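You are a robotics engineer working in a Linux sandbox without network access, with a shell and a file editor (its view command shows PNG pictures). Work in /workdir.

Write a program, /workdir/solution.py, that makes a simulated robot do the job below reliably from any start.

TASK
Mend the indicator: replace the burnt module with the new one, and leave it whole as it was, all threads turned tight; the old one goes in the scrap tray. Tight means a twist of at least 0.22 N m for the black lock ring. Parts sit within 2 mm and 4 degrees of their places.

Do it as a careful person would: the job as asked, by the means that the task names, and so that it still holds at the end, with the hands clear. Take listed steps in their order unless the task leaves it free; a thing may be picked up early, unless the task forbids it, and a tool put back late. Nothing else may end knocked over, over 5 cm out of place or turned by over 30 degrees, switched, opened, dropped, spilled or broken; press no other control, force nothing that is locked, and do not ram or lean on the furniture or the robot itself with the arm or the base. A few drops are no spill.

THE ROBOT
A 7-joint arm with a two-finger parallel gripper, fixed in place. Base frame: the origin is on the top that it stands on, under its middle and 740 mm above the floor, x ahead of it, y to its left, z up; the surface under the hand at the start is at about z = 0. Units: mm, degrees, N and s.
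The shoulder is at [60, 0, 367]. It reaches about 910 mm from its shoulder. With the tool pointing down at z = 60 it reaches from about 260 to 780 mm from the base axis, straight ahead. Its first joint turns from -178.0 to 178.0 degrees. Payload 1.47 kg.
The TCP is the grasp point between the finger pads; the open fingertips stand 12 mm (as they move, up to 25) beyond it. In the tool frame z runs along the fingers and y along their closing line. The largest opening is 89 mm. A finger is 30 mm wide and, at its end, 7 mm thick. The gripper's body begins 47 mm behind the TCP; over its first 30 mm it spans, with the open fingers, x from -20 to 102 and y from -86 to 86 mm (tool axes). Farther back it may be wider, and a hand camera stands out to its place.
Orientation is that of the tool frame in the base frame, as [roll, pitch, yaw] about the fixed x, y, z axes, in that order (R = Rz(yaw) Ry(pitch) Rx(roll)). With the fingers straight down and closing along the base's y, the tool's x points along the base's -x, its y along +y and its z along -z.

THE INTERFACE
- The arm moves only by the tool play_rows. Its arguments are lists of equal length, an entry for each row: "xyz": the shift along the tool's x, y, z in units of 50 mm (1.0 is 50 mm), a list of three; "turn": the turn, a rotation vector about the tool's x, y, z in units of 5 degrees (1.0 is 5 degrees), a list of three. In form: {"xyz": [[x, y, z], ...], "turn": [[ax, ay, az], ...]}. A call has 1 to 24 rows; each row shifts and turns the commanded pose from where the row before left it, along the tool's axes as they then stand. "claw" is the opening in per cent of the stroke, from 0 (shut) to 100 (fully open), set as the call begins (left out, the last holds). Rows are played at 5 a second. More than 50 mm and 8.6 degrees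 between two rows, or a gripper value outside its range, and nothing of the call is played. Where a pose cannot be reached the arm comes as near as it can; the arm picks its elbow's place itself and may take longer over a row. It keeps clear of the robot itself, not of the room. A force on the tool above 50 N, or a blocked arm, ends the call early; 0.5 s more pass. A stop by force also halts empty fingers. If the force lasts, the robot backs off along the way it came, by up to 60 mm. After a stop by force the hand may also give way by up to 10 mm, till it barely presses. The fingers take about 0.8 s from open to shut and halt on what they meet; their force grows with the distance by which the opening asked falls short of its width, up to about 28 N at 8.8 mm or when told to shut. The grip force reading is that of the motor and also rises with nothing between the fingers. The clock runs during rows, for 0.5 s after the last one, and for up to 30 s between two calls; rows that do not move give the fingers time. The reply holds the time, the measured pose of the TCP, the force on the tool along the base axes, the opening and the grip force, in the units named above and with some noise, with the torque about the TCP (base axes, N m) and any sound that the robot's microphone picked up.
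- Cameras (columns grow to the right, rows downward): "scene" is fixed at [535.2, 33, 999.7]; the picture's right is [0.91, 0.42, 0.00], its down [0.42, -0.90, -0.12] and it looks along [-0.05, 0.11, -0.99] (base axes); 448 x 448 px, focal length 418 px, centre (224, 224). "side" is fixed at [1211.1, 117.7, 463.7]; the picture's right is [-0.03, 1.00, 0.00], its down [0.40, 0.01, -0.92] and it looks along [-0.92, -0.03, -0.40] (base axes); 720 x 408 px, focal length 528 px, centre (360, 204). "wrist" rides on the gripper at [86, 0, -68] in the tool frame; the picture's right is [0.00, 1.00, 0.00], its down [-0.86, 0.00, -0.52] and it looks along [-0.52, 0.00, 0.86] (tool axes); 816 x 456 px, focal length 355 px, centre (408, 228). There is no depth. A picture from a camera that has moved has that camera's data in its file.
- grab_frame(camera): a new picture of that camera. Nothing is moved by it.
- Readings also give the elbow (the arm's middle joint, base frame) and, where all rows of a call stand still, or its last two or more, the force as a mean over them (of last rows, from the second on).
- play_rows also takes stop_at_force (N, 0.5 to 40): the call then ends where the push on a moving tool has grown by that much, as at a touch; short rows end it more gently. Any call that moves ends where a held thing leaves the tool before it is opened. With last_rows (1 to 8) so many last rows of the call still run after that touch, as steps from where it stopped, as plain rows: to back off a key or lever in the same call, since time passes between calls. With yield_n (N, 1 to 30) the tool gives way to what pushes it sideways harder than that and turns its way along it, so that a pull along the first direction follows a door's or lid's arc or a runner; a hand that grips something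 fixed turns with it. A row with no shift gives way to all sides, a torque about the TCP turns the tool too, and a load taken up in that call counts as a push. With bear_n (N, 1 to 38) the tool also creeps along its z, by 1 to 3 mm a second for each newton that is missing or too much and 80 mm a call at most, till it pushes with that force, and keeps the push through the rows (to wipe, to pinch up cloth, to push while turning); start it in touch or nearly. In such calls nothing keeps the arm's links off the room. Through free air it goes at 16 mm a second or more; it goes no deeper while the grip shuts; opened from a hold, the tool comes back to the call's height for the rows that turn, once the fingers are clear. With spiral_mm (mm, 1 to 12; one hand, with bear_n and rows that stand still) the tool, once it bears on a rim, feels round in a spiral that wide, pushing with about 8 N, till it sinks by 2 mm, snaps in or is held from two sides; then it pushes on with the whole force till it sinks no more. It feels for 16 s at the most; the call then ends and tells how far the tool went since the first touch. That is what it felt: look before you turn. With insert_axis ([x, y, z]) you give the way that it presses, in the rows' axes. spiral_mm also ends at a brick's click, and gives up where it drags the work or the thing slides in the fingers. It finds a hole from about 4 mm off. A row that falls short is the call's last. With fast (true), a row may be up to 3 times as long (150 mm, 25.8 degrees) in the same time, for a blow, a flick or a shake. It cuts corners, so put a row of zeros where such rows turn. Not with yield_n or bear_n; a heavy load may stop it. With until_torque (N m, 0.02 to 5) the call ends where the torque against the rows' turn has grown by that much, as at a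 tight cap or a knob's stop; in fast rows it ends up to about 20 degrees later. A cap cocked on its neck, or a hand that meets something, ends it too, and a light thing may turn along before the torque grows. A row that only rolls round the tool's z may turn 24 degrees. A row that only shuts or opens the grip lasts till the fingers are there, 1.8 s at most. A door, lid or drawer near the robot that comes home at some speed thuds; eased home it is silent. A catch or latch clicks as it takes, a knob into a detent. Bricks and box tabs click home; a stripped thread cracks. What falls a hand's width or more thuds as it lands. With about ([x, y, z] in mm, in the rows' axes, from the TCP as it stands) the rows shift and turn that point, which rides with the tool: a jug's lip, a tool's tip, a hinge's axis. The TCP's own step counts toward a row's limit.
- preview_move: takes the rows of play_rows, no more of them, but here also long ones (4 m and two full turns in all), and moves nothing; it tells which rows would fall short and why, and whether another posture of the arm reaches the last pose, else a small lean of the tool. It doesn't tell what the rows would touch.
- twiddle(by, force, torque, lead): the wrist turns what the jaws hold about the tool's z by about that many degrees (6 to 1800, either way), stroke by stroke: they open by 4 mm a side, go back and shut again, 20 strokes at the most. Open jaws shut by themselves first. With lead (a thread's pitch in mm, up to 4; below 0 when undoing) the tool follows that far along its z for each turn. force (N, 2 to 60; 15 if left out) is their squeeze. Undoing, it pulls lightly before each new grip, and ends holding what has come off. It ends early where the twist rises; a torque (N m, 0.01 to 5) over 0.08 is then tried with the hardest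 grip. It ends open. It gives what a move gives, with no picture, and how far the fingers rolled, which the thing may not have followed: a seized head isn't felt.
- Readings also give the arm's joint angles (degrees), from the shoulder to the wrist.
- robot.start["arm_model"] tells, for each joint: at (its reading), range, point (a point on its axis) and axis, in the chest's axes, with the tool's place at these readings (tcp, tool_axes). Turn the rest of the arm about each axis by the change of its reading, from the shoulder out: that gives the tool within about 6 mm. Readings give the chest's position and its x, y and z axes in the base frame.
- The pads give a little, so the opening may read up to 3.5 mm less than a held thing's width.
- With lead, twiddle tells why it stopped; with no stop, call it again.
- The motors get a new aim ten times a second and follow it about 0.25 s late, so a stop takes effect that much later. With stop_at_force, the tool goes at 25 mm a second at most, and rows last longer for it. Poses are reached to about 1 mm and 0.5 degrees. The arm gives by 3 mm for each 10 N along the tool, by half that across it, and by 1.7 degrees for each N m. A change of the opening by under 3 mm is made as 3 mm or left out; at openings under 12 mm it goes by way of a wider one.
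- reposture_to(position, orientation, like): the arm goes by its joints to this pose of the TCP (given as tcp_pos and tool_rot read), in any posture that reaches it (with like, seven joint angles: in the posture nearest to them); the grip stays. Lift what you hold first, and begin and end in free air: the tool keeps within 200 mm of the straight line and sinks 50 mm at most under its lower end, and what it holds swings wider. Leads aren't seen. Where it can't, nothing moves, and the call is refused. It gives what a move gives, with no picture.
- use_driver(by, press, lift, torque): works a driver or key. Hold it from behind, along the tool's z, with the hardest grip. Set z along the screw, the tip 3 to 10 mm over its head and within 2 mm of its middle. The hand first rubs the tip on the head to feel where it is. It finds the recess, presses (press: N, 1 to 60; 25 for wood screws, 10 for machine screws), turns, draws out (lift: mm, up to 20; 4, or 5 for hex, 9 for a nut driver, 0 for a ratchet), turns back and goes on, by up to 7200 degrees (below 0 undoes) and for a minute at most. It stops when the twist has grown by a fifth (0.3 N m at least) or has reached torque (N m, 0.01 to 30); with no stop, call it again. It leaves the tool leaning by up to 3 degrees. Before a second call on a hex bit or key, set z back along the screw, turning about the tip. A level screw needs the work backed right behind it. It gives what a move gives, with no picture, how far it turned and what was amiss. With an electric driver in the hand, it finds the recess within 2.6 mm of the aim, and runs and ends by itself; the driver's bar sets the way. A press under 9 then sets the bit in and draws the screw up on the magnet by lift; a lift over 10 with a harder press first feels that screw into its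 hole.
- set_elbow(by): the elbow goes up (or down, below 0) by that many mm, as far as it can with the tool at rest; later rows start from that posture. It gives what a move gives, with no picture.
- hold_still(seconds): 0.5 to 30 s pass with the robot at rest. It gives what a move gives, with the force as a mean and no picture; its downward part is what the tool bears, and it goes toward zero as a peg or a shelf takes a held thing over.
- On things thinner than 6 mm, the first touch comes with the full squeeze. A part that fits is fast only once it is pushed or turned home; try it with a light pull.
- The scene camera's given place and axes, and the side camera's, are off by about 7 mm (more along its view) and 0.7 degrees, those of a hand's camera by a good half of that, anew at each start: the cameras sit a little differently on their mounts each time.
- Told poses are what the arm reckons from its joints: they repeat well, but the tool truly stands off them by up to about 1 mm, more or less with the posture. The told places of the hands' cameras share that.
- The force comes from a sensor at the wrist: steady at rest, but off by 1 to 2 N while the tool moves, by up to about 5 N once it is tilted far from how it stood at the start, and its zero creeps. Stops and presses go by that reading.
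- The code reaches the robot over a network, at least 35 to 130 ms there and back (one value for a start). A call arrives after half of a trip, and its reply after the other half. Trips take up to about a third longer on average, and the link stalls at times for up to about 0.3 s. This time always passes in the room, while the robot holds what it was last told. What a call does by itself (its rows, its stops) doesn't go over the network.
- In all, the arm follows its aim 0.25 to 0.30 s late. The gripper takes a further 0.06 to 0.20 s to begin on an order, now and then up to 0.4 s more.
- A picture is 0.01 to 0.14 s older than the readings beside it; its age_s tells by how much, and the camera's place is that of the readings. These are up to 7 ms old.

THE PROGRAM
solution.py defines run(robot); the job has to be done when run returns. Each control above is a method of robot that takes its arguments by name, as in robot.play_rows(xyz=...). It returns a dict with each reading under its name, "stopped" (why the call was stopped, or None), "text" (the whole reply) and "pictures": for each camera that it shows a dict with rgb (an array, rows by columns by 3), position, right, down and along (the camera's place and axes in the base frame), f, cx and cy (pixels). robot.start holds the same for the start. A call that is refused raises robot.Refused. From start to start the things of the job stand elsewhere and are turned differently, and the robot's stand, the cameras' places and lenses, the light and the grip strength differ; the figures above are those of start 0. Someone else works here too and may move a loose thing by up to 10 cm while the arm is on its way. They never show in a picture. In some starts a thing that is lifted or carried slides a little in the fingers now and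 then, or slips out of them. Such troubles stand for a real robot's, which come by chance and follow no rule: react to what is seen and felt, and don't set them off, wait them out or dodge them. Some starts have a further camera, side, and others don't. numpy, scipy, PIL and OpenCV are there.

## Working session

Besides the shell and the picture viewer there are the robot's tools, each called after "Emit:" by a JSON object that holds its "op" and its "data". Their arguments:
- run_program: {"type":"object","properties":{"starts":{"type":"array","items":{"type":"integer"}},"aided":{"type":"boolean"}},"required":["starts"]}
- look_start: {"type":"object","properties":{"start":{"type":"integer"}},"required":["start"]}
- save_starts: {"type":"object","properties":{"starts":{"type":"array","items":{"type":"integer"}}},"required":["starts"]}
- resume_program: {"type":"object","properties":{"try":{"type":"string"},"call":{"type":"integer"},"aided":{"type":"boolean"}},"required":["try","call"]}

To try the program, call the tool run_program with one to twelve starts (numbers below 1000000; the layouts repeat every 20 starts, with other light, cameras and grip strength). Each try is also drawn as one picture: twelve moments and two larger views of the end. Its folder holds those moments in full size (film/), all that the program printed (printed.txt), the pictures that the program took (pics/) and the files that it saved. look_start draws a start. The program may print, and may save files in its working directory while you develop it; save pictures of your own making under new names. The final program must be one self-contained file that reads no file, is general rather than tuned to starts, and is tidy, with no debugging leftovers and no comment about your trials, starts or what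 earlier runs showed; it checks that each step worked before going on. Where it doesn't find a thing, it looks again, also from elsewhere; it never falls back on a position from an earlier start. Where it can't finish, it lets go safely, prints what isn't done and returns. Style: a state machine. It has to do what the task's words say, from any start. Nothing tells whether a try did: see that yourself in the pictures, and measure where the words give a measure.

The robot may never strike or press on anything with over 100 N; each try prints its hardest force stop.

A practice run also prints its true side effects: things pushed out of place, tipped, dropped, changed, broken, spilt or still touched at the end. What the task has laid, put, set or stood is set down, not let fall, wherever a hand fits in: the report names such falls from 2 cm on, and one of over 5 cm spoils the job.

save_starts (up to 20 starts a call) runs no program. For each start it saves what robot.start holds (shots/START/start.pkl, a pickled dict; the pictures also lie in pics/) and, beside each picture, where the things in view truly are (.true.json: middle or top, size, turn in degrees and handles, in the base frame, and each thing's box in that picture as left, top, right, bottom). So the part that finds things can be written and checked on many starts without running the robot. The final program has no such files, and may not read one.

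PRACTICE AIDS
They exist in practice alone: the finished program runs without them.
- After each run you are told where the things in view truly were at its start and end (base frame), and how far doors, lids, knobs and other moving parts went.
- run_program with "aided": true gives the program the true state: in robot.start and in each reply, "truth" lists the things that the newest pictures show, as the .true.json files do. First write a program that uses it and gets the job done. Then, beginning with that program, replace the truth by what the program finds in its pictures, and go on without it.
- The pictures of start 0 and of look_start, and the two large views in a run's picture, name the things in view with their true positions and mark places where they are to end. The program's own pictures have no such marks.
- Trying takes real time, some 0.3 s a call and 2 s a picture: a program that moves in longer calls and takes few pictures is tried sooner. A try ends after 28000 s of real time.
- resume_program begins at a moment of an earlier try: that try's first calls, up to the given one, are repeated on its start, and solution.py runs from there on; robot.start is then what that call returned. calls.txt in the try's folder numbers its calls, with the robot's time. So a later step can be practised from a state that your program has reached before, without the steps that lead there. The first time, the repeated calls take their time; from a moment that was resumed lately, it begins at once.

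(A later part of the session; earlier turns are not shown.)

```bash
cd /workdir; cat src/g_job.py
```

```text
# ---------------------------------------------------------------- the job

class State(Enum):
    SURVEY = auto()
    UNSCREW = auto()
    NEXT = auto()
    LOCATE = auto()
    PICK = auto()
    PARK = auto()
    SCRAP = auto()
    SEAT = auto()
    TIGHTEN = auto()
    VERIFY = auto()
    LEAVE = auto()
    END = auto()


class Job:
    """The state machine. Its agenda lists parts, each with the state that puts it where it is to go."""

    LEAD, SWING, PATIENCE = 2.0, 80.0, 24
    NUDGES = ((0.0, 0.0), (0.0, 0.0), (0.6, 0.0), (-0.6, 0.0), (0.0, 0.7), (0.0, -0.7), (1.3, 0.0), (-1.3, 0.0))

    def __init__(self, robot):
        self.parts = self.new, self.burnt, reflector, diffuser, self.dome, self.ring = lamp_parts()
        self.lamp, self.bin, self.spares = Lamp(self.dome), Tray('scrap tray', 'red'), Tray('spares tray', 'yellow')
        self.bench = Bench(self.lamp, (self.bin, self.spares), self.parts)
        self.robot, self.arm = robot, Arm(robot)
        self.hand = Hand(self.arm, self.bench)
        self.finder = Finder(self.hand, Eyes(self.arm))
        self.stack = [self.new, reflector, diffuser, self.dome, self.ring]
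        self.agenda = [*((part, State.PARK) for part in self.stack[:0:-1]), (self.burnt, State.SCRAP),
                       *((part, State.SEAT) for part in self.stack)]
        self.untouched = {self.burnt, reflector, diffuser, self.dome}
        self.headings = {}
        self.setbacks, self.placed, self.tight, self.mended = 0, False, False, False
        self.handlers = {State.SURVEY: self.survey, State.UNSCREW: self.unscrew, State.NEXT: self.next,
                         State.LOCATE: self.locate, State.PICK: self.pick, State.PARK: self.park, State.SCRAP: self.scrap,
                         State.SEAT: self.seat, State.TIGHTEN: self.tighten, State.VERIFY: self.verify, State.LEAVE: self.leave}

    def run(self):
        state = State.SURVEY
        while state is not State.END:
            try:
                state = self.handlers[state]()
            except (Trouble, self.robot.Refused) as trouble:
                state = self.recover(state, trouble)
            if self.setbacks > self.PATIENCE and state is not State.END:
                state = State.LEAVE
        self.report()

    @property
    def part(self):
        return self.agenda[0][0]

    @property
    def goal(self):
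        return self.agenda[0][1]

    def home(self, part):
        return part.standing(self.lamp.pose, Lamp.TIGHT if part is self.ring and self.tight else part.seat)

    def wish(self, part):
        """The heading for a part: the one it was set down with, so that it goes back turned as it was."""
        return self.headings.get(part, radial(part.centre))

    def in_seat(self, part):
        home = self.home(part)
        proud = abs(part.centre[2] - home[2]) + part.shape.radius * np.radians(tilt(part.axis))
        return apart(part.centre, home) < 2.0 and proud < 2.2

    def arrived(self, part, goal):
        if goal is State.PARK:
            return apart(part.centre, self.lamp.pose) > 95.0
        if goal is State.SCRAP:
            return self.bin.pose is not None and self.bin.inside(part.centre, Tray.HALF, -8.0) and part.centre[2] < 18.0
        return self.in_seat(part)

    # ------------------------------------------------------------ states

    def survey(self):
        self.arm.open(STROKE)
        self.finder.survey()
        for part in self.untouched:
            part.centre = self.home(part)
        self.ring.centre = self.ring.standing(self.lamp.pose, Lamp.TIGHT)
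        return State.UNSCREW

    def unscrew(self):
        arm, ring = self.arm, self.ring
        self.tight = False
        for _ in range(10):
            self.take_ring(-self.SWING)
            self.turn_ring(-2.0 * self.SWING, 20.0)
            before = arm.pos
            if ring.centre[2] > self.home(ring)[2] - 2.0 and not arm.feel(5.0 * UP, 4.0, 1.0):
                self.finder.take_hold(ring, ring.centre + arm.pos - before)
                return State.PARK
        raise Trouble('the lock ring does not come off')

    def next(self):
        self.agenda.pop(0)
        self.placed = False
        if not self.agenda:
            return State.TIGHTEN
        return State.PICK if self.part in self.untouched else State.LOCATE

    def locate(self):
        part = self.part
        self.hand.clear()
        self.arm.open(STROKE)
        if part.centre is None:
            self.finder.find_tray(self.spares)
            part.centre = part.standing(self.spares.pose, Tray.FLOOR)
        self.finder.find(part, self.wish(part))
        if self.arrived(part, self.goal):
            return State.NEXT
        if self.placed:
            self.placed = False
            self.setback(f'the {part.name} is not yet where it is to go')
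        return State.PICK

    def pick(self):
        arm, hand, part = self.arm, self.hand, self.part
        self.untouched.discard(part)
        pos, heading, pitch, opening = hand.grip_pose(part, self.wish(part))
        hand.clear()
        arm.open(opening)
        hand.reach_in(pos, heading, pitch)
        hand.squeeze(part)
        self.finder.take_hold(part, part.centre - ((part.centre - arm.pos) @ arm.rot[:, 1]) * arm.rot[:, 1])
        return self.goal

    def park(self):
        return self.put(self.bench.free_spots(self.arm.pos))

    def scrap(self):
        self.finder.find_tray(self.bin)
        spots = sorted(product((-22.0, 0.0, 22.0), (-18.0, 0.0, 18.0), (0.0,)), key=np.linalg.norm)
        return self.put(self.bin.place(self.bin.pose, np.array(spots)))

    def seat(self):
        """Lowers the part into the lamp. One that hangs askew is parked and taken afresh."""
        arm, hand, part = self.arm, self.hand, self.part
        if abs(righting(hand.lean)) > 8.0:
            return State.PARK
        hand.hover(*self.seat_pose())
        for nudge in self.NUDGES:
            self.finder.check_load()
            aim, heading, pitch = self.seat_pose()
            if abs(pitch) > 8.0:
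                return State.PARK
            entry = self.bench.floor(self.lamp.pose) + 3.0 - part.seat
            arm.settle(aim + turned(heading * UP) @ (*nudge, entry), heading, pitch)
            if arm.feel(-(entry + 4.0) * UP, 3.0, 1.0) and arm.pos[2] < aim[2] + 1.5:
                hand.release()
                part.centre, part.axis, self.headings[part], self.placed = self.home(part), UP, heading, True
                return State.LOCATE
            hand.clear()
        raise Trouble(f'the {part.name} does not go into its seat')

    def tighten(self):
        """Runs the ring down until the twist rises, then turns it tight. Pads that slip are asked for a little less."""
        self.ring.centre, self.ring.axis = at(self.lamp.pose, self.ring.centre[2]), UP
        twist = 0.44
        for _ in range(14):
            self.take_ring(self.SWING)
            if self.turn_ring(2.0 * self.SWING, 10.0, until_torque=0.15):
                self.tight = self.turn_tight(twist)
                if self.tight:
                    return State.VERIFY
                twist = max(0.3, twist - 0.04)
        raise Trouble('the lock ring does not get tight')

    def verify(self):
        self.arm.open(STROKE)
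        self.hand.clear()
        for part in (self.ring, self.dome):
            part.centre = self.home(part)
            self.finder.find(part, self.wish(part))
        self.mended = self.in_seat(self.ring) and self.in_seat(self.dome)
        if self.mended:
            return State.LEAVE
        self.setback('the lock ring is tight, but the lamp does not look shut')
        self.ring.centre, self.ring.axis = at(self.lamp.pose, self.ring.centre[2]), UP
        self.agenda = [(self.ring, State.PARK), (self.dome, State.SEAT), (self.ring, State.SEAT)]
        return State.UNSCREW

    def leave(self):
        """Lets go of what is still held, once it rests on something, and takes the hand well up."""
        arm = self.arm
        if self.hand.load is not None:
            with suppress(Trouble):
                self.hand.hover(*self.hand.put_pose(self.bench.free_spots(arm.pos), radial(arm.pos)))
            arm.feel(-arm.pos[2] * UP, 3.0, 2.0)
            self.hand.release()
        arm.open(arm.width + 14.0)
        if self.lamp.pose is not None:
            self.hand.hover(at(self.lamp.pose, 250.0), radial(self.lamp.pose), 0.0)
        return State.END

    # ------------------------------------------------------------ their moves

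    def take_ring(self, swing):
        """Shuts the fingers on the lock ring, wherever it is on its thread."""
        arm, ring = self.arm, self.ring
        pos, heading = ring.centre + (fingertip(ring.width) - ring.bite) * UP, radial(ring.centre) + swing
        arm.open(2.0 * ring.shape.radius + 14.0)
        if arm.skew > 50.0 or np.linalg.norm(arm.pos - pos) > 7.0:
            self.hand.reach_in(pos, heading, 0.0)
        arm.settle(pos, heading)
        self.hand.squeeze(ring)

    def turn_ring(self, angle, step, **options):
        """Turns the gripped ring, clockwise if angle is above zero; tells whether the twist stopped it."""
        arm, ring = self.arm, self.ring
        before = arm.heading
        stopped = arm.screw(angle, self.LEAD, step, **options)
        foot = ring.centre[2] - ring.shape.height / 2 + self.LEAD * wrap(arm.heading - before) / 360.0
        ring.centre = ring.standing(ring.centre, np.clip(foot, Lamp.TIGHT, ring.seat))
        return stopped

    def turn_tight(self, twist):
        """Turns the ring on in small steps; tells whether the mean of the last readings has reached twist."""
        readings = [0.0] * 3
        while len(readings) < 22:
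            self.turn_ring(1.5, 1.5)
            readings.append(self.arm.twist)
            if np.mean(readings[-4:]) > twist:
                return True
        return False

    def seat_pose(self):
        """The hand's pose at which its load stands upright in the lamp."""
        heading, pitch = radial(self.lamp.pose), righting(self.hand.lean)
        return self.home(self.part) - attitude(heading, pitch) @ self.hand.offset, heading, pitch

    def put(self, spots):
        hand, part, wish = self.hand, self.part, radial(spots[0])
        hand.hover(*hand.put_pose(spots, wish))
        self.finder.check_load()
        pos, heading, pitch = hand.put_pose(spots, wish)
        hand.set_down(pos, heading, pitch)
        part.centre, part.axis = part.standing(part.centre, self.bench.floor(part.centre, part)), UP
        self.headings[part], self.placed = heading, True
        return State.NEXT if self.arrived(part, self.goal) and self.finder.shows(part) else State.LOCATE

    # ------------------------------------------------------------ setbacks

    def setback(self, what, weight=1):
        print(what)
        self.setbacks += weight

    def recover(self, state, trouble):
        self.setback(f'{state.name.lower()}: {trouble}', 7 if isinstance(trouble, Missing) else 1)
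        if state is State.LEAVE:
            return State.END
        if isinstance(trouble, Dropped):
            self.hand.lose()
            self.check_below()
        if self.hand.load is not None:
            return State.PARK
        return state if state in (State.SURVEY, State.UNSCREW, State.TIGHTEN, State.VERIFY) else State.LOCATE

    def check_below(self):
        """After a fall onto the lamp, the part is taken off again and the one under it is looked at."""
        part = self.part
        if self.goal is State.SEAT and part is not self.new and apart(part.centre, self.lamp.pose) < 60.0:
            self.agenda[:0] = [(part, State.PARK), (self.stack[self.stack.index(part) - 1], State.SEAT)]

    def report(self):
        for part, goal in self.agenda:
            print(f'not done: {goal.name.lower()} the {part.name}')
        print('the indicator is mended' if self.mended else 'not done: the lock ring is not seen to be home and tight')


def run(robot):
    Job(robot).run()
```

```bash
cd /workdir; cat src/f_find.py
```

```text
# ---------------------------------------------------------------- finding things

def every_axis():
    """Directions some 20 degrees apart."""
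    counts = {15: 6, 30: 10, 50: 14, 70: 17, 90: 18, 110: 17, 130: 14, 150: 10, 165: 6}
    return [UP, -UP] + [direction(heading, lean) for lean, count in counts.items()
                        for heading in np.linspace(0.0, 360.0, count, endpoint=False)]


class Finder:
    """Finds the fixtures and the parts; where a thing does not show, it looks from elsewhere."""

    SURE, LIKELY = 0.66, 0.48
    FLAT, UPRIGHT = (1.0, 1.0, 0.01, 0.01, 0.01, 0.01), (2.0, 2.0, 2.0, 0.01, 0.01, 0.01)
    FIRM, LOOSE = (2.0, 2.0, 1.0, 2.0, 2.0, 2.0), (5.0, 5.0, 8.0, 10.0, 10.0, 10.0)
    SLID, SWUNG = (0.01, 0.3, 3.0, 0.01, 0.01, 0.01), (1.0, 0.3, 3.0, 0.3, 5.0, 0.01)

    def __init__(self, hand, eyes):
        self.hand, self.eyes, self.arm, self.bench = hand, eyes, hand.arm, hand.bench
        self.illusion = 0.0

    def sweep(self, pos, swings):
        """Headings that swing so far from the radial one, in the order that is nearest to hand."""
        return [radial(pos) + swing for swing in sorted(swings, reverse=wrap(self.arm.heading - radial(pos)) > 0.0)]

    def look_round(self, pos, swings):
        views = []
        for heading in self.sweep(pos, swings):
            self.arm.move(pos, heading)
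            views.append(self.eyes.look())
        return views

    def first_views(self):
        yield self.eyes.look()
        yield self.eyes.overview()
        for heading in (0.0, 50.0, -50.0, 100.0, -100.0):
            self.arm.unfold(heading)
            yield from self.look_round(self.arm.pos, (-90.0, 90.0))

    def survey(self):
        """Finds the lamp, calibrates the hand camera on it and maps its surroundings."""
        for view in self.first_views():
            score, pose = self.bench.lamp.spot(view)
            if score > 0.4 and self.calibrate(pose):
                return
            self.bench.lamp.pose = None
        raise Missing('the indicator is nowhere to be seen')

    def calibrate(self, rough):
        """Looks at the lamp from all round, from high up and from close by; tells whether all views agree."""
        lamp, eyes, swings = self.bench.lamp, self.eyes, (-100.0, -35.0, 35.0, 100.0)
        eyes.mount = np.zeros(6)
        self.arm.unfold(radial(rough))
        high = self.look_round(at(rough, HIGH), swings)
        score, lamp.pose = max((lamp.spot(view) for view in high), key=first)
        if score < 0.4:
            return False
        mount, _ = lamp.calibrate([view.coarse for view in high], eyes.mount, (12, 10, 8, 6, 4, 3))
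        mount, score = lamp.calibrate(high, mount, (4, 3, 2, 2))
        if score < 0.55:
            return False
        eyes.mount = mount
        self.take_in(*high)
        low = [self.view_of(at(lamp.pose, 60.0), 75.0, heading) for heading in self.sweep(lamp.pose, swings)]
        eyes.mount, score = lamp.calibrate(high + low, mount, (6, 4, 3, 2, 2, 1.5, 1.5))
        return score > 0.55

    def take_in(self, *views):
        for view, tray in product(views, self.bench.trays):
            tray.follow(view)
        for view in views:
            self.bench.carve(view)

    def view_of(self, point, distance, wish, shun=None):
        self.hand.hover(*self.hand.vantage(point, distance, wish, shun))
        return self.eyes.look()

    def wide_views(self, point):
        """Views of the surroundings of point, then of the whole bench."""
        lamp = self.bench.lamp.pose
        middles = [at(point, 0.0), at(lamp, 0.0), *(SHOULDER * (1, 1, 0) + 480.0 * direction(radial(lamp) + swing) for swing in (35, -35))]
        for (middle, distance), swing in product(zip(middles, (190.0, 280.0, HIGH, HIGH)), (-90.0, 90.0, 0.0)):
            try:
                pose = self.hand.vantage(middle, distance, radial(middle) + swing)
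            except Trouble:
                continue
            self.hand.hover(*pose)
            view = self.eyes.look()
            self.take_in(view)
            yield view

    def find_tray(self, tray):
        """Makes sure of a tray's pose from close by."""
        def confirmed():
            view = self.view_of(at(tray.pose, 0.0), 120.0, radial(tray.pose))
            self.take_in(view)
            return tray.follow(view)

        if tray.pose is not None and confirmed():
            return
        for view in self.wide_views(self.bench.lamp.pose if tray.pose is None else tray.pose):
            if tray.follow(view) and confirmed():
                return
        raise Missing(f'the {tray.name} is nowhere to be seen')

    def judge(self, part, views, centre, axis, spread):
        """Fits a pose to all views; gives its likeness with it, which is nil where another part is known to lie."""
        centre, axis = part.fit([view.coarse for view in views], centre, axis, spread, (4, 3, 2))
        centre, axis = part.fit(views, centre, axis, spread, (3, 2.5, 2, 1.5, 1.5))
        taken = apart(centre, self.bench.lamp.pose) > 5.0 and any(apart(other.centre, centre) < 6.0 for other in part.screens(centre))
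        return 0.0 if taken else np.mean([part.likeness(view, centre, axis) for view in views]), centre, axis

    def guess(self, part, views, xy, reach, count):
        """The likeliest poses near xy, in any attitude and on anything that stands there."""
        levels = [self.bench.floor(xy, part)]
        if apart(xy, self.bench.lamp.pose) < 90.0:
            levels = {0.0, 12.0, 28.0, 54.0, 66.0, 78.0, 44.0, part.seat}
        scans = [(*part.scan(view.coarse, at(xy, level + part.shape.depth(axis)), axis, reach), axis)
                 for view, level, axis in product(views, levels, every_axis())]
        return [self.judge(part, views, centre, axis, self.LOOSE) for _, centre, axis in sorted(scans, key=first, reverse=True)[:count]]

    def study(self, part, centre, axis, wish):
        """Looks closely from two sides. Gives the views, and the part's pose if it shows near centre."""
        main = self.hand.vantage(centre, 70.0, wish)[1]
        side = main + (70.0 if wrap(main - radial(centre)) < 0.0 else -70.0)
        views = [self.view_of(centre, 70.0, side, main), self.view_of(centre, 70.0, wish)]
        for tray in self.bench.trays:
            tray.follow(views[1])
        best = max((self.judge(part, views, start, axis, self.FIRM)
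                    for start in (centre, part.scan(views[1].coarse, centre, axis, 30.0)[1])), key=first)
        if best[0] < self.SURE:
            other = max(self.guess(part, views, centre, 40.0, 24), key=first)
            best = other if other[0] > best[0] + 0.04 else best
        return views, self.level(part, views, *best[1:]) if best[0] > self.LIKELY else None

    def level(self, part, views, centre, axis):
        """Makes a pose exact where the part plainly stands on the mat or in a tray."""
        floor = self.bench.floor(centre, part)
        if apart(centre, self.bench.lamp.pose) > 60.0 and tilt(axis) < 5.0 and abs(centre[2] - part.standing(centre, floor)[2]) < 2.0:
            return part.standing(part.fit(views, centre, UP, self.UPRIGHT, (3, 2.5, 2, 1.5, 1.5))[0], floor), UP
        return centre, axis

    def find(self, part, wish):
        """Finds a part: where it was last, else among the stray things that wider views show."""
        last = part.centre
        views, pose = self.study(part, last, part.axis, wish)
        tried = []
        for view in chain(views[::-1], self.wide_views(last)) if pose is None else ():
            strays = [stray for stray in self.bench.strays(view, part) if all(apart(stray, other) > 15.0 for other in tried)]
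            guesses = [max(self.guess(part, [view], stray, 22.0, 4), key=first) for stray in strays]
            for score, centre, axis in sorted(guesses, key=first, reverse=True):
                if pose is None and score > 0.45 and len(tried) < 5:
                    tried.append(centre)
                    pose = self.study(part, centre, axis, wish)[1]
            if pose is not None:
                break
        if pose is None:
            raise Missing(f'the {part.name} is nowhere to be seen')
        part.centre, part.axis = pose

    def shows(self, part):
        """Whether one look from where the hand is shows a part where it was put."""
        score, centre, _ = self.judge(part, [self.eyes.look()], part.centre, part.axis, self.FLAT)
        return score > 0.55 and apart(centre, part.centre) < 3.0

    def take_hold(self, part, centre):
        """Notes a gripped part: at centre unless it plainly shows elsewhere. illusion is how much too high it looks there."""
        view, axis = self.eyes.look(), part.axis
        found, _ = part.fit([view], part.scan(view.coarse, centre, axis, 12.0)[1], axis, self.FLAT)
        if apart(found, centre) > 1.8 and part.likeness(view, found, axis) > part.likeness(view, centre, axis) + 0.15:
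            centre = found
        self.hand.hold(part, centre, axis)
        seen, _ = part.fit([view], centre, axis, self.SLID, (4, 3, 2, 1.5, 1.5), attitude(self.arm.heading))
        self.illusion = np.clip(seen[2] - centre[2], -1.2, 1.2)

    def check_load(self):
        """Follows the load if it has slid or swung in the fingers."""
        hand, axes, view = self.hand, attitude(self.arm.heading), self.eyes.look()
        part, (centre, axis) = hand.load, hand.load_pose()
        options = [(part.likeness(view, centre + self.illusion * UP, axis) + 0.05, centre + self.illusion * UP, axis)]
        for sink, swing in product((-3.0, 0.0, 3.0, 6.0, 10.0), (0.0, -8.0, 8.0, -16.0, 16.0)):
            pose = part.fit([view], centre - sink * UP, turned(swing * axes[:, 1]) @ axis, self.SWUNG if swing else self.SLID, axes=axes)
            options.append((part.likeness(view, *pose) - (0.15 if swing else 0.0), *pose))
        _, centre, axis = max(options, key=first)
        hand.hold(part, centre - self.illusion * UP, axis)
```

```bash
cd /workdir; cat src/d_bench.py src/e_hand.py
```

```text
# ---------------------------------------------------------------- the bench

def rectangle(half, z):
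    """Points and tangents along the sides of a level rectangle."""
    points, tangents = [], []
    for k, side in product((0, 1), (-1.0, 1.0)):
        along, across = np.eye(3)[k], np.eye(3)[1 - k]
        steps = np.arange(4.0 - half[k], half[k] - 3.9, 2.5)
        points.append(steps[:, None] * along + side * half[1 - k] * across + z * UP)
        tangents.append(np.tile(along, (len(steps), 1)))
    return np.vstack(points), np.vstack(tangents)


class Fixture:
    """A thing that stands flat on the table; pose is its x, y and yaw.

    It is sought where a patch of its colour has about the right size, and told by its edges."""

    def __init__(self, name, colour):
        self.name, self.colour, self.pose = name, colour, None

    @staticmethod
    def place(pose, points):
        return at(pose, 0.0) + points @ turned(pose[2] * UP).T

    @staticmethod
    def local(pose, points):
        return (points - at(pose, 0.0)) @ turned(pose[2] * UP)

    def inside(self, points, half, margin=0.0):
        return np.all(np.abs(self.local(self.pose, points)[..., :2]) < np.add(half, margin), axis=-1)

    def match(self, view, pose, reach):
        """The best match within reach of pose: its score and its pose."""
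        points, tangents = self.lines(self.local(pose, view.eye))
        middle = at(pose, 16.0)
        score, shift = view.scan(self.place(pose, points), tangents @ turned(pose[2] * UP).T, reach * view.scale(middle))
        return score, np.append(view.cast(view.project(middle) + shift, middle[2])[:2], pose[2])

    def refine(self, view, pose):
        pose = align([view], lambda values, _: self.lines(self.local(values, view.eye)),
                     lambda values, _, points: self.place(values, points), (4.0, 4.0, 3.0), (4, 3, 2, 2), pose)
        return self.match(view, pose, 0.0)[0], pose

    def spot(self, view):
        """The score and the pose of the best match anywhere in the view."""
        found = [(0.0, None)]
        for middle in view.patches(view.colours[self.colour], *self.PATCH):
            rough = view.coarse if view.scale(middle) > 1.3 else view
            trials = [self.match(rough, np.append(middle[:2], yaw), self.REACH) for yaw in range(0, 180, 3)]
            found.append(self.refine(view, max(trials, key=first)[1]))
        return max(found, key=first)


class Lamp(Fixture):
    """The indicator's fixed part: a plate with two clamps that hold the threaded base."""

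    HALF, PATCH, REACH = (70.0, 45.0), (70.0, 700.0, 3200.0), 14.0
    STACK = Shape([(0, 0), (30, 0), (30, 52), (22, 52), (22, 88), (0, 88)])
    TIGHT = 35.0

    def __init__(self, dome):
        super().__init__('indicator', 'amber')
        self.dome = dome
        rim = np.array([direction(angle) for angle in range(0, 360, 24)])
        bolts = [(at(xy, 14.5) + 3.5 * rim, np.cross(UP, rim)) for xy in product((-60.0, 60.0), (-35.0, 35.0))]
        self.plate = [np.vstack(column) for column in zip(rectangle(self.HALF, 12.0), *bolts)]
        self.hull = np.array([*product((-72.0, 72.0), (-47.0, 47.0), (0.0, 15.0)), *product((-63.0, 63.0), (-26.0, 26.0), (48.0,))])

    def lines(self, eye):
        """The edges of the plate, its bolts and the upper part of the dome."""
        stack, dome = self.STACK.height / 2 * UP, self.dome.standing((0.0, 0.0), self.dome.seat)
        clear = ~self.STACK.hides(eye - stack, self.plate[0] - stack)
        points, tangents = self.dome.shape.lines(eye - dome, 2.0)
        upper = points[:, 2] > -9.0
        return np.vstack([self.plate[0][clear], dome + points[upper]]), np.vstack([self.plate[1][clear], tangents[upper]])

    def top(self, points, margin):
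        away = apart(points, self.pose) - margin
        return np.select([away < 13.0, away < 26.0, self.inside(points, (63.0, 11.0), margin), self.inside(points, self.HALF, margin)],
                         [48.0, 44.0, 28.0, 12.0])

    def calibrate(self, views, mount, reaches):
        """Fits the camera's mount and the lamp's pose to all views; gives the mount and the middle score."""
        def lines(values, view):
            view.remount(values[:6])
            return self.lines(self.local(values[6:], view.eye))

        def place(values, view, points):
            view.remount(values[:6])
            return self.place(values[6:], points)

        values = align(views, lines, place, (5, 5, 5, 0.5, 0.5, 0.5, 9, 9, 3), reaches, np.append(mount, self.pose))
        self.pose = values[6:]
        for view in views:
            view.remount(values[:6])
        return values[:6], np.median([self.match(view, self.pose, 0.0)[0] for view in views])


class Tray(Fixture):
    HALF, PATCH, REACH = (55.0, 50.0), (12.0, 2000.0, 17000.0), 36.0
    FLOOR, RIM, WALL = 4.0, 20.0, 3.0
    hull = np.array([*product((-57.0, 57.0), (-52.0, 52.0), (0.0, 21.0))])

    def lines(self, eye):
        return rectangle(self.HALF, self.RIM)

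    def top(self, points, margin):
        return np.select([self.inside(points, self.HALF, -self.WALL - margin), self.inside(points, self.HALF, margin)],
                         [self.FLOOR, self.RIM])

    def follow(self, view):
        """Takes the tray's pose from a view; tells whether it shows there."""
        if self.pose is not None and self.match(view, self.pose, 1.5)[0] > 0.55:
            return True
        score, pose = self.spot(view)
        if score > 0.55:
            self.pose = pose
        return score > 0.55


class Bench:
    """How high things stand on the table: those that are known by their shapes, all else as a relief."""

    CELL, UNSEEN = 10.0, 280.0
    STAND = (np.array([-160.0, -120.0]), np.array([135.0, 215.0]), 100.0)

    def __init__(self, lamp, trays, parts):
        self.lamp, self.trays, self.parts = lamp, trays, parts
        self.grid = np.stack(np.meshgrid(np.arange(-400.0, 1101.0, self.CELL), np.arange(-1000.0, 1001.0, self.CELL),
                                         indexing='ij'), axis=-1)
        self.carved = np.full(self.grid.shape[:2], self.UNSEEN)
        self.relief = self.carved.copy()

    @property
    def fixtures(self):
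        return [fixture for fixture in (self.lamp, *self.trays) if fixture.pose is not None]

    def covers(self, view, fixtures, without=None):
        """A mask of these fixtures and of the parts whose places are known."""
        hulls = [fixture.place(fixture.pose, fixture.hull) for fixture in fixtures]
        hulls += [part.hull(part.centre, part.axis) for part in self.parts if part.centre is not None and part is not without]
        masks = [view.cover(hull) for hull in hulls if view.sees(hull).any()]
        return ndimage.binary_dilation(np.any(masks, axis=0), iterations=5) if masks else np.zeros(view.rgb.shape[:2], bool)

    def carve(self, view):
        """Lowers the relief to the lowest level through which the view shows the mat or a known thing."""
        clear = ndimage.binary_opening((view.colours['mat'] > 0) | self.covers(view, self.fixtures), iterations=3)
        for level in np.arange(0.0, self.UNSEEN, 20.0):
            points = at(self.grid, level)
            free = (self.carved > level) & (view.sample(clear.astype(np.float32), view.project(points)) > 0.99)
            free[free] = view.sees(points[free])
            self.carved[free] = level
        self.relief = ndimage.maximum_filter(self.carved, 3)

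    def rise(self, points):
        cells = np.round((points[..., :2] - self.grid[0, 0]) / self.CELL).astype(int)
        return self.relief[tuple(np.clip(cells, 0, np.subtract(self.relief.shape, 1)).T)]

    def top(self, points, margin=0.0, without=None):
        """The height of what stands at points, or within margin of them."""
        low, high, height = self.STAND
        stand = np.all((points[:, :2] > low - margin) & (points[:, :2] < high + margin), axis=1) * height
        things = [thing.top(points, margin) for thing in (*self.fixtures, *self.parts) if thing is not without]
        return np.max([self.rise(points), stand, *things], axis=0)

    def floor(self, xy, without=None):
        return self.top(at(xy, 0.0)[None], 0.0, without)[0]

    def free_spots(self, near):
        """Places with bare mat all round them, the handiest first."""
        points = at(self.grid.reshape(-1, 2), 0.0)
        room = ndimage.distance_transform_edt((self.top(points) <= 0.0).reshape(self.relief.shape)).ravel() * self.CELL
        cost = (apart(points, self.lamp.pose) + 0.3 * apart(points, near) + 3.0 * np.maximum(90.0 - room, 0.0)
                + 3.0 * np.maximum(np.abs(apart(points, SHOULDER) - 500.0) - 100.0, 0.0))
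        return [points[k] for k in np.argsort(cost) if room[k] > 55.0][:200]

    def strays(self, view, part):
        """Where the view shows something small that isn't accounted for."""
        plain = sum(view.colours[name] for name in ('mat', 'yellow', 'red')) > 0
        foreign = ndimage.binary_opening(~plain & ~self.covers(view, [self.lamp], part))
        return [middle for middle in view.patches(foreign, 10.0, 120.0, 5000.0) if view.sees(middle) and self.rise(middle) < 50.0]


# ---------------------------------------------------------------- the hand

def finger_points(width):
    return box_points(finger_boxes(width, fingertip(width)), 7.5)


def righting(lean):
    """The pitch at which a part stands upright whose axis is lean in the tool frame."""
    return float(np.degrees(np.arctan2(lean[0], -lean[2])))


class Hand:
    """Takes the gripper and its load about, clear of all that stands on the bench.

    offset and lean are the middle and the axis of the load in the tool frame; barred lists poses that the arm failed to take."""

    CRUISE, PITCHES = 55.0, (-30.0, 55.0)

    def __init__(self, arm, bench):
        self.arm, self.bench = arm, bench
        self.load = self.offset = self.lean = None
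        self.barred = []

    def load_pose(self):
        return self.arm.pos + self.arm.rot @ self.offset, self.arm.rot @ self.lean

    def hold(self, part, centre, axis):
        arm = self.arm
        self.load, self.offset, self.lean = part, (centre - arm.pos) @ arm.rot, axis @ arm.rot
        arm.held_width, part.centre = arm.width, None

    def lose(self):
        """Notes that the load lies somewhere under the hand."""
        part, centre = self.load, self.load_pose()[0]
        over_seat = apart(centre, self.bench.lamp.pose) < 10.0
        part.centre, part.axis = part.standing(centre, part.seat if over_seat else self.bench.floor(centre)), UP
        self.load = self.arm.held_width = None

    def outline(self):
        """Points of the fingers and the load, in the tool frame."""
        fingers = finger_points(self.arm.width)
        return fingers if self.load is None else np.vstack([fingers, self.load.hull(self.offset, self.lean)])

    def room(self, points, pos, rot, margin, without=None):
        """How far points of the tool frame are above what stands within margin of them."""
        world = pos + points @ rot.T
        return (world[:, 2] - self.bench.top(world, margin, without)).min()

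    def safe_level(self, poses):
        """The lowest height at which the hand may pass through poses."""
        points, level = np.vstack([BODY, self.outline()]), 0.0
        for pos, heading, pitch in poses:
            world = at(pos, 0.0) + points @ attitude(heading, pitch).T
            level = max(level, (np.maximum(self.bench.top(world, 10.0) + 12.0, self.CRUISE) - world[:, 2]).max())
        return level

    def above(self, pos, heading, pitch):
        """The lowest place over pos that is safe even if the arm misses it by a little."""
        return at(pos, max(pos[2], self.safe_level([(pos + 4.0 * direction(way), heading, pitch) for way in (45, 135, 225, 315)])))

    def attainable(self, pos, heading, pitch):
        """Whether the arm can come down to a pose from a safe height."""
        return all(apart(pos, place) > 15.0 or abs(wrap(heading - way)) + abs(pitch - slant) > 12.0 for place, way, slant in self.barred) \
            and within_reach(self.above(pos, heading, pitch), heading, pitch)

    def rise(self, level):
        arm = self.arm
        if level > arm.pos[2] + 1.0:
            arm.move(at(arm.pos, level), arm.heading, arm.pitch, step=15.0)

    def way_level(self, start, end):
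        return self.safe_level([start, *route(start, end, 12.0)])

    def travel(self, pos, heading, pitch):
        """Goes up as far as the way needs, across and down."""
        arm = self.arm
        level = self.way_level(arm.pose, (pos, heading, pitch))
        self.rise(level)
        arm.move(at(pos, max(level, pos[2])), heading, pitch)
        if level > pos[2] + 1.0:
            arm.move(pos, heading, pitch, step=15.0)

    def hover(self, pos, heading, pitch):
        """Goes to pos, or as little above it as is safe; by way of the lamp to unfold the arm or to spare it a climb."""
        arm, lamp = self.arm, self.bench.lamp.pose
        pos = self.above(pos, heading, pitch)
        if np.linalg.norm([*(arm.pos - pos), wrap(arm.heading - heading), arm.pitch - pitch]) < 2.0:
            return
        goal, hub = (pos, heading, pitch), (self.above(at(lamp, 0.0), radial(lamp), 0.0), radial(lamp), 0.0)
        climb = self.way_level(arm.pose, goal) - max(self.way_level(arm.pose, hub), self.way_level(hub, goal))
        if arm.skew > 32.0 or climb > 60.0:
            self.travel(*hub)
        if arm.skew > 28.0:
            arm.unfold(radial(lamp))
        self.travel(*goal)
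        if np.linalg.norm(arm.pos - pos) > 6.0:
            self.barred.append(goal)
            raise Trouble('the arm does not get there')

    def vantage(self, point, distance, wish, shun=None):
        """A free pose that points at point from about that distance, with a heading near wish and unlike shun."""
        options = product(range(-180, 180, 15), range(-30, 41, 10))
        for swing, pitch in sorted(options, key=lambda option: abs(option[0]) + 9.0 * abs(option[1])):
            heading = wish + swing
            pos = point - distance * attitude(heading, pitch)[:, 2]
            if within_reach(pos, heading, pitch) and (shun is None or abs(wrap(heading - shun)) > 35.0):
                free = self.above(pos, heading, pitch)
                if free[2] < pos[2] + 60.0 and self.attainable(pos, heading, pitch):
                    return free, heading, pitch
        raise Trouble('there is no way to look there')

    def grip_pose(self, part, wish):
        """A free pose and an opening to take a part with, so that it can be set down as upright as may be."""
        flat = abs(part.axis[2]) > np.cos(np.radians(6.0))
        options = []
        for heading in wish + np.arange(-180.0, 180.0, 15.0) if flat else bearing(part.axis) + np.array([0.0, 180.0]):
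            square = righting(part.axis @ attitude(heading))
            for pitch in (*range(-30, 51, 10), *([] if flat or not -30.0 < square < 50.0 else [square])):
                needed = righting(part.axis @ attitude(heading, pitch))
                possible = np.clip(needed, *self.PITCHES)
                cost = abs(wrap(heading - wish)) / 8.0 + abs(pitch) + 1.2 * abs(possible) + 3.0 * abs(needed - possible)
                options += [(cost + 2.0 * lift + 14.0 - gap, heading, pitch, lift, 2.0 * part.shape.radius + gap)
                            for lift, gap in product((0.0, 2.0, 4.0, 6.0), (14.0, 7.0))]
        for _, heading, pitch, lift, opening in sorted(options):
            rot = attitude(heading, pitch)
            bite = part.bite if part.axis @ rot[:, 2] < -0.8 else 6.0
            pos = part.centre + (bite - fingertip(part.width)) * rot[:, 2] + lift * UP
            fingers = box_points(finger_boxes(opening, fingertip(part.width)), 7.5)
            if within_reach(pos, heading, pitch) and self.room(fingers, pos, rot, 1.5, part) > 0.8 \
                    and self.room(BODY, pos, rot, 8.0) > 8.0 and self.attainable(pos, heading, pitch):
                return pos, heading, pitch, opening
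        raise Trouble('the fingers do not get at it')

    def put_pose(self, spots, wish):
        """A free pose at which the load stands on one of spots, which are ranked."""
        upright = np.clip(righting(self.lean), *self.PITCHES)
        outline, fingers = self.outline(), finger_points(2.0 * self.load.shape.radius + 14.0)
        options = product(range(len(spots)), range(-90, 91, 30), (0, -10, 10, -20, 20))
        for rank, swing, slant in sorted(options, key=lambda option: option[0] + abs(option[1]) / 2.0 + 25.0 * abs(option[2])):
            spot, heading, pitch = spots[rank], wish + swing, upright + slant
            rot = attitude(heading, pitch)
            pos = at(spot - rot @ self.offset, self.bench.floor(spot) - (outline @ rot[2]).min())
            if within_reach(pos, heading, pitch) and self.room(fingers, pos, rot, 3.0) > -1.0 \
                    and self.room(BODY, pos, rot, 10.0) > 10.0 and self.attainable(pos, heading, pitch):
                return pos, heading, pitch
        raise Trouble('there is no room to set it down')

    def reach_in(self, pos, heading, pitch):
        """Lowers the open fingers round a part."""
        arm = self.arm
        self.hover(pos, heading, pitch)
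        if arm.feel(pos + 1.5 * UP - arm.pos, 5.0, 4.0):
            raise Trouble('the fingers land on something')
        arm.settle(pos, heading, pitch)

    def squeeze(self, part):
        self.arm.shut()
        width = self.arm.width
        if not part.width - 3.0 < width < 2.0 * part.shape.radius + 2.0:
            self.arm.open(width + 10.0)
            raise Trouble(f'the fingers shut at {width:.0f} mm')

    def set_down(self, pos, heading, pitch):
        """Lowers the load till it touches, and lets go if that is where it should."""
        arm = self.arm
        self.hover(pos, heading, pitch)
        touched = arm.feel((pos[2] + 7.0 - arm.pos[2]) * UP, 4.0, 4.0) or arm.feel(-14.0 * UP, 3.0, 1.0)
        if not touched or arm.pos[2] > pos[2] + 8.0:
            raise Trouble('it does not land where it should')
        self.release()

    def release(self):
        arm, part = self.arm, self.load
        part.centre, part.axis = self.load_pose()
        self.load = None
        arm.open(2.0 * part.shape.radius + 14.0)
        self.clear()

    def clear(self):
        self.rise(self.safe_level([self.arm.pose]))
```

```bash
cd /workdir; cat src/c_shape.py; cat dev/rec.py; cat dev/x_dome.py
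```

```text
# ---------------------------------------------------------------- the parts

class Shape:
    """A round body, given by its cross-section: (radius, height) corners, anticlockwise from its foot.

    Its own frame has the origin halfway up its axis. marks are circles drawn on its ends."""

    def __init__(self, section, marks=()):
        self.corners = np.array(section, float)
        self.radius, self.height = self.corners.max(axis=0)
        self.corners[:, 1] -= self.height / 2
        self.marks = [(r, z - self.height / 2) for r, z in marks]
        sides = np.roll(self.corners, -1, axis=0) - self.corners
        self.normals = sides[:, ::-1] * [1.0, -1.0] / np.linalg.norm(sides, axis=1, keepdims=True)
        self.solid = np.zeros((int(self.height * 8) + 17, int(self.radius * 8) + 9), np.uint8)
        cv2.fillPoly(self.solid, [np.round((self.corners + [0, self.height / 2 + 1]) * 8).astype(np.int32)], 1)
        self.hull = np.array([r * direction(angle) + z * UP for r, z in self.corners for angle in range(0, 360, 20)])

    def depth(self, axis):
        """How far the body reaches below its middle."""
        return -float((self.hull @ frame(axis)[2]).min())

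    def contains(self, points):
        column = np.minimum(np.hypot(points[..., 0], points[..., 1]) * 8 + 0.5, self.solid.shape[1] - 1)
        row = np.clip((points[..., 2] + self.height / 2 + 1) * 8 + 0.5, 0, self.solid.shape[0] - 1)
        return self.solid[row.astype(int), column.astype(int)] > 0

    def hides(self, eye, points):
        """Which points the body hides from eye."""
        way = eye - points
        way /= np.linalg.norm(way, axis=1, keepdims=True)
        size = np.hypot(self.radius, self.height / 2)
        depth = np.maximum(np.linspace(-size, size, 48) - (points * way).sum(axis=1, keepdims=True), 0.0)
        return self.contains(points[:, None] + depth[..., None] * way[:, None]).any(axis=1)

    def lines(self, eye, spacing=1.3):
        """The outline, rims and marks that show from eye, as points and tangents."""
        away, facing = np.hypot(eye[0], eye[1]) + 1e-6, np.arctan2(eye[1], eye[0])
        found = []

        def add(r, z, angle, normal, tangent=None):
            r, z, angle = np.broadcast_arrays(r, z, angle + facing)
            out = np.stack([np.cos(angle), np.sin(angle), 0 * angle], axis=1)
            points = r[:, None] * out + z[:, None] * UP
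            way = out[:, [1, 0, 2]] * [-1.0, 1.0, 0.0] if tangent is None else tangent[0] * out + tangent[1] * UP
            found.append((points, way, points + 0.35 * (normal[0] * out + normal[1] * UP)))

        def circle(r):
            return np.linspace(-np.pi, np.pi, int(2 * np.pi * r / spacing), endpoint=False)

        for k, (r, z) in enumerate(self.corners):
            before, after = self.normals[k - 1], self.normals[k]
            if r > 0 and before[0] * after[1] > before[1] * after[0]:
                angle = circle(r)
                lit = [n[0] * (away * np.cos(angle) - r) + n[1] * (eye[2] - z) > 0 for n in (before, after)]
                add(r, z, angle[lit[0] | lit[1] if before @ after < 0.82 else lit[0] ^ lit[1]], before + after)
            cosine = (r - after[1] * (eye[2] - z) / after[0]) / away if after[0] > 0.01 else 1.0
            if abs(cosine) < 1:
                side = self.corners[(k + 1) % len(self.corners)] - (r, z)
                count = max(1, int(np.linalg.norm(side) * away / np.linalg.norm(eye) / spacing))
                s = (np.arange(count) + 0.5) / count
                for angle in (np.arccos(cosine), -np.arccos(cosine)):
                    add(r + s * side[0], z + s * side[1], angle, after, side / np.linalg.norm(side))
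        for r, z in self.marks:
            if (eye[2] - z) * z > 0:
                add(r, z, circle(r), (0.0, 2.0 * np.sign(z)))
        points, tangents, lifted = (np.concatenate(column) for column in zip(*found))
        seen = ~self.hides(eye, lifted)
        return points[seen], tangents[seen]


def arc(r, z, radius, steps):
    """Corners of a rounded upper edge about (r, z)."""
    return [(r + radius * np.cos(angle), z + radius * np.sin(angle)) for angle in np.linspace(0, np.pi / 2, steps)]


class Part:
    """A part of the lamp, and where it was last known to be; centre is None while that isn't on the bench.

    width is what the jaws read on it, seat the height of its foot when it is put into the lamp, bite how far
    past its middle the fingertips reach, and colour a mask with the least share of the part that it covers."""

    def __init__(self, name, shape, width, seat, bite, colour):
        self.name, self.shape, self.width, self.seat, self.bite, self.colour = name, shape, width, seat, bite, colour
        self.centre, self.axis, self.fellows = None, UP, []

    def standing(self, xy, foot):
        """Its middle when it stands upright at that level."""
        return at(xy, foot + self.shape.height / 2)

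    def hull(self, centre, axis):
        return centre + self.shape.hull @ frame(axis).T

    def top(self, points, margin):
        if self.centre is None:
            return np.zeros(len(points))
        reach = apart(self.hull(self.centre, self.axis), self.centre).max()
        return (apart(points, self.centre) < reach + margin) * (self.centre[2] + self.shape.depth(-self.axis))

    def screens(self, centre):
        """The other parts that are near enough to hide some of it."""
        return [other for other in self.fellows if other.centre is not None
                and apart(other.centre, centre) < self.shape.radius + other.shape.radius + 15.0
                and other.centre[2] + other.shape.height / 2 > centre[2] - self.shape.height / 2]

    def lines(self, view, centre, rot, spacing=1.3):
        """The points and tangents that show in a view, in its own frame."""
        points, tangents = self.shape.lines((view.eye - centre) @ rot, spacing)
        for other in self.screens(centre):
            axes = frame(other.axis)
            clear = ~other.shape.hides((view.eye - other.centre) @ axes, (centre + points @ rot.T - other.centre) @ axes)
            points, tangents = points[clear], tangents[clear]
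        return points, tangents

    def scan(self, view, centre, axis, reach):
        """The best match within reach of centre, at the same height: its score and its place."""
        rot, scale = frame(axis), view.scale(centre)
        points, tangents = self.lines(view, centre, rot, max(1.3, 2.5 / scale))
        score, shift = view.scan(centre + points @ rot.T, tangents @ rot.T, reach * scale)
        return score, view.cast(view.project(centre) + shift, centre[2])

    def fit(self, views, centre, axis, spread, reaches=(6, 4, 3, 2.5, 2, 1.5, 1.5), axes=np.eye(3)):
        """Refines a pose; spread limits its shift along and its turn about each of axes."""
        rest = frame(axis)

        def pose(values):
            return centre + axes @ values[:3], turned(axes @ values[3:]) @ rest

        def place(values, view, points):
            middle, rot = pose(values)
            return middle + points @ rot.T

        middle, rot = pose(align(views, lambda values, view: self.lines(view, *pose(values)), place, spread, reaches))
        return middle, rot[:, 2]

    def likeness(self, view, centre, axis):
        """How well the picture shows the part in this pose, from 0 to 1."""
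        score = self.scan(view, centre, axis, 0.0)[0]
        whole = view.cover(self.hull(centre, axis))
        if score <= 0.0 or not whole.any():
            return 0.0
        bare = whole.copy()
        for other in self.screens(centre):
            bare &= ~view.cover(other.hull(other.centre, other.axis))
        name, least = self.colour
        return score * min(1.0, view.colours[name][bare if bare.sum() > 0.15 * whole.sum() else whole].mean() / least)


def lamp_parts():
    module = Shape([(0, 0), (11, 0), (11, 13.4), (0, 13.4)], [(5.3, 13.4)])
    reflector = Shape([(14.3, 0), (17.7, 0), (17.7, 18), (15.1, 18), (15.1, 24), (14, 24), (7.2, 15.4), (14.3, 15)])
    diffuser = Shape([(15.6, 0), (17.8, 0), (17.8, 12.5), (15.1, 15.7), (0, 15.7), (0, 7), (15.6, 7)])
    dome = Shape([(19, 0), (24.5, 0), *arc(23.5, 2.3, 1.0, 4), (21.1, 3.3), *arc(11.1, 33, 10.0, 8),
                  (0, 43), (0, 41), (12, 41), (19, 33)])
    ring = Shape([(25.1, 0), (28.7, 0), (28.7, 16), (21.7, 16), (21.7, 12), (25.1, 12)])
    parts = (Part('new module', module, 22.0, 44.0, 0.7, ('pale', 0.15)),
             Part('burnt module', module, 22.0, 44.0, 0.7, ('dark', 0.5)),
             Part('reflector', reflector, 35.3, 44.0, 6.0, ('pale', 0.1)),
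             Part('diffuser', diffuser, 35.7, 62.0, 4.9, ('pale', 0.85)),
             Part('dome', dome, 42.0, 44.0, 7.5, ('amber', 0.4)),
             Part('lock ring', ring, 57.6, 40.0, 6.0, ('dark', 0.25)))
    for part in parts:
        part.fellows = [other for other in parts if other is not part]
    return parts


# ---- development recorder (not part of the final program)
import pickle as _pk, time as _tm
np.set_printoptions(precision=2, suppress=True, linewidth=200)
_TRUE={'new module':'new module','burnt module':'burnt module','reflector':'reflector cup','diffuser':'white diffuser','dome':'amber dome','lock ring':'black lock ring'}
_S=dict(n=0, truth={}, job=None, clock=0.0, tag='', reply=None, save=True, frame=None)
def _t(part):
    t=_S['truth'].get(_TRUE[part.name]); return t and (t['centre'], 'tilt', t['tilt'], 'yaw', t['yaw'])
def _log(*a): print('%6.1f'%_S['clock'], *a)
class _Robot:
    def __init__(s, r): s.r=r; s.start=r.start; s.Refused=r.Refused
    def __getattr__(s, name):
        f=getattr(s.r, name)
        def call(**kw):
            r=f(**kw); _S['clock']=r.get('clock', _S['clock'])
            if name=='grab_frame': _S['truth']={t['name']:t for t in r.get('truth', [])}; _S['frame']=r['pictures'][kw['camera']]
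            else: _S['reply']=r
            st=r.get('stopped')
            if st and 'asked' not in st: _log('   STOP', name, st[:200], r.get('tcp_pos'), r.get('ft_force'))
            for k,v in r.items():
                if ('sound' in k or 'heard' in k) and v: _log('   SOUND', k, v)
            return r
        return call
def _wrap(cls, name, after=None, before=None):
    f=getattr(cls, name)
    def g(self, *a, **k):
        m=before(self, *a, **k) if before else None
        r=f(self, *a, **k)
        if after: after(self, r, m, *a, **k)
        return r
    setattr(cls, name, g)
def _look(self, v, m):
    _S['n']+=1; j=_S['job']; p=dict(_S['frame']); rgb=p.pop('rgb'); v.n=_S['n']
    if _S['save']:
        held=j.hand.load and (j.hand.load.name, *j.hand.load_pose())
        _pk.dump(dict(pic=p, png=cv2.imencode('.png', np.asarray(rgb))[1], eye=v.told_eye, pos=v.hand[0], rot=v.hand[1], width=v.hand[2], mount=self.mount, truth=_S['truth'], held=held,
                      parts={q.name:(q.centre,q.axis) for q in j.parts}, lamp=j.lamp.pose), open('shot_%03d_%s.pkl'%(_S['n'], _S['tag']), 'wb'))
_wrap(Eyes, 'look', _look)
def _state(name):
    def b(j):
        p=j.agenda[0][0].name.replace(' ','') if j.agenda else ''
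        _S['tag']=name+'_'+p; _log(name.upper(), p, 'q', np.round(_S['reply']['joint angles']) if _S['reply'] else '')
    _wrap(Job, name, None, b)
for _n in 'survey unscrew locate pick park scrap seat tighten verify leave'.split(): _state(_n)
_wrap(Lamp, 'calibrate', lambda s, r, m, *a: _log('  cal', r[0], 'score %.2f'%r[1], s.pose, _t(s.dome)))
_J=[]
_wrap(Finder, 'judge', lambda s, r, m, *a: _J.append(r))
def _study(s, r, m, part, *a):
    b=max(_J, key=first); _log('  study', part.name, 'like %.2f/%.2f n%d'%(max(x[0] for x in _J[:2]), b[0], len(_J)), 'raw', b[1], 'tilt %.1f'%tilt(b[2]), '->', r[1] and r[1][0], '#%d'%_S['n'], 'T', _t(part)); _J.clear()
_wrap(Finder, 'study', _study, lambda *a: _J.clear())
_wrap(Arm, 'unfold', lambda s, r, m, *a: _log('  unfold', m, '->', np.round(s.joints)), lambda s, *a: np.round(s.joints))
Job.PATIENCE = 9
_wrap(Finder, 'take_hold', lambda s, r, m, part, c: _log('  hold', part.name, s.hand.load_pose()[0], 'd', s.hand.load_pose()[0]-c, 'ill %.2f'%s.illusion, 'tcp', s.arm.pos, 'h %.1f p %.1f w %.1f'%(s.arm.heading, s.arm.pitch, s.arm.width), '#%d'%_S['n'], 'T', _t(part)))
_wrap(Finder, 'shows', lambda s, r, m, part: _log('  shows', part.name, r, '%.2f'%_J[-1][0], _J[-1][1]-part.centre, '#%d'%_S['n'], 'T', _t(part)))
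_wrap(Finder, 'check_load', lambda s, r, m: _log('  load', s.hand.load_pose()[0], 'moved', s.hand.offset-m[0], 'lean %.1f>%.1f'%(righting(m[1]), righting(s.hand.lean)), 'w', s.arm.width, '#%d'%_S['n'], 'T', _t(s.hand.load)), lambda s: (s.hand.offset, s.hand.lean))
_wrap(Finder, 'find_tray', lambda s, r, m, t: _log('  tray', t.name, t.pose, 'T', (_S['truth'].get(t.name) or {}).get('centre')))
def _feel(s, r, m, shift, *a):
    h=_S['job'].hand; x=''
    if h.load is not None:
        c=h.load_pose()[0]; x='foot %.1f'%(c[2]-h.load.shape.height/2)
        if apart(c, _S['job'].lamp.pose)<5: x+=' off %s'%((c-_S['job'].home(h.load))@turned(s.heading*UP))[:2]
    _log('  feel %.1f'%shift[2], r, s.pos, 'p %.1f'%s.pitch, _S['reply']['ft_force'], x)
_wrap(Arm, 'feel', _feel)
_wrap(Job, 'turn_ring', lambda s, r, m, *a, **k: a[0]!=1.5 and _log('  turn', a, k, r, 'by %.1f'%wrap(m-s.arm.heading), s.arm.pos, _S['reply']['ft_force'], 'Tz', s.arm.twist, 'w', s.arm.width), lambda s, *a, **k: s.arm.heading)
_TW=[]
_wrap(Job, 'turn_ring', lambda s, r, m, *a, **k: a[0]==1.5 and _TW.append(s.arm.twist))
def _yaw(s):
    s.robot.grab_frame(camera='wrist'); return _t(s.ring)
_wrap(Job, 'turn_tight', lambda s, r, m, *a: (_log('  tight', a, r, _TW, 'from', m, 'to', _yaw(s)), _TW.clear()), lambda s, *a: _yaw(s))
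_HOOKS=[]
def run(robot):
    j=_S['job']=Job(_Robot(robot))
    for h in _HOOKS: h(j)
    j.run(); _log('end; setbacks', j.setbacks, 'cpu %.0f'%_tm.process_time())

def _tr(*names): return [(n[:5], (_S['truth'].get(n) or {}).get('centre'), (_S['truth'].get(n) or {}).get('tilt'), (_S['truth'].get(n) or {}).get('yaw')) for n in names]
def _wag(arm, dz, force, mode, step=1.0):
    n=int(np.ceil(abs(dz)/step)); up=arm.rot.T@UP
    pat={'wag':[1,1,-1,-1,-1,-1,1,1],'fast':[1,-1,-1,1],'plain':[0],'yield':[0],'spin':[0.5]}[mode]
    rows=[((up*dz/n/50).tolist(), (up*pat[k%len(pat)]*7.5/5*(np.sign(dz) if mode=='spin' else 1)).tolist()) for k in range(n)]
    opt=dict(stop_at_force=force) if force else {}
    if mode=='yield': opt['yield_n']=2.0
    r=False
    for b in range(0,n,24):
        c=rows[b:b+24]
        r=arm.play([x[0] for x in c],[x[1] for x in c],**opt)
        if r: break
    h=_S['job'].hand; c=h.load_pose()[0]
    _log('  feel %.1f'%dz, r, arm.pos, 'h %.1f p %.1f'%(arm.heading,arm.pitch), _S['reply']['ft_force'], 'foot %.1f'%(c[2]-21.5), 'off %s'%((c-_S['job'].home(h.load))@turned(radial(c)*UP))[:2])
    return r
def _hook(j):
    park=j.handlers[State.PARK]
    def exp():
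        if j.part is not j.dome: return park()
        _S['save']=False
        arm, hand, part=j.arm, j.hand, j.part
        rng=np.random.default_rng(int(abs(j.lamp.pose[0]*1000)))
        hand.clear()
        for trial in range(24):
            mode=['wag','spin','fast','yield'][trial%4] if trial>=12 else ['wag','spin','fast'][trial%3]
            a=rng.uniform(0,360); r=[1.0,1.4,1.8][trial//3%3]
            aim, heading, pitch=j.seat_pose()
            if mode=='spin': heading+=70
            aim=j.home(part)-attitude(heading,pitch)@hand.offset
            if abs(wrap(arm.heading-heading))>10: arm.move(aim+42*UP, heading, pitch)
            arm.settle(aim+r*direction(a+radial(aim))+37*UP, heading, pitch)
            _log('TRIAL', trial, mode, 'r', r)
            for f in (4.0, 4.0):
                h=arm.pos[2]-aim[2]
                if h<1.5: break
                _wag(arm, -(h+3), f, mode)
            _wag(arm, aim[2]+42-arm.pos[2], None, 'wag' if mode=='yield' else mode, 1.0)
            j.finder.check_load()
            _log('   truth', _tr('amber dome','white diffuser','reflector cup'))
            for k in range(3):
                if 'white diffuser' in _S['truth']: break
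                _log('   LIFTED; centred wag')
                aim, heading, pitch=j.seat_pose()
                arm.settle(aim+37*UP, heading, pitch)
                for f in (4.0, 6.0, 10.0):
                    h=arm.pos[2]-aim[2]
                    if h<1.5: break
                    _wag(arm, -(h+3), f, 'wag')
                _wag(arm, aim[2]+42-arm.pos[2], None, 'wag'); j.finder.check_load()
                _log('   truth', _tr('amber dome','white diffuser','reflector cup'))
            if 'white diffuser' not in _S['truth']: break
        j.agenda=[]
        return State.END
    j.handlers[State.PARK]=exp
_HOOKS.append(_hook)
```

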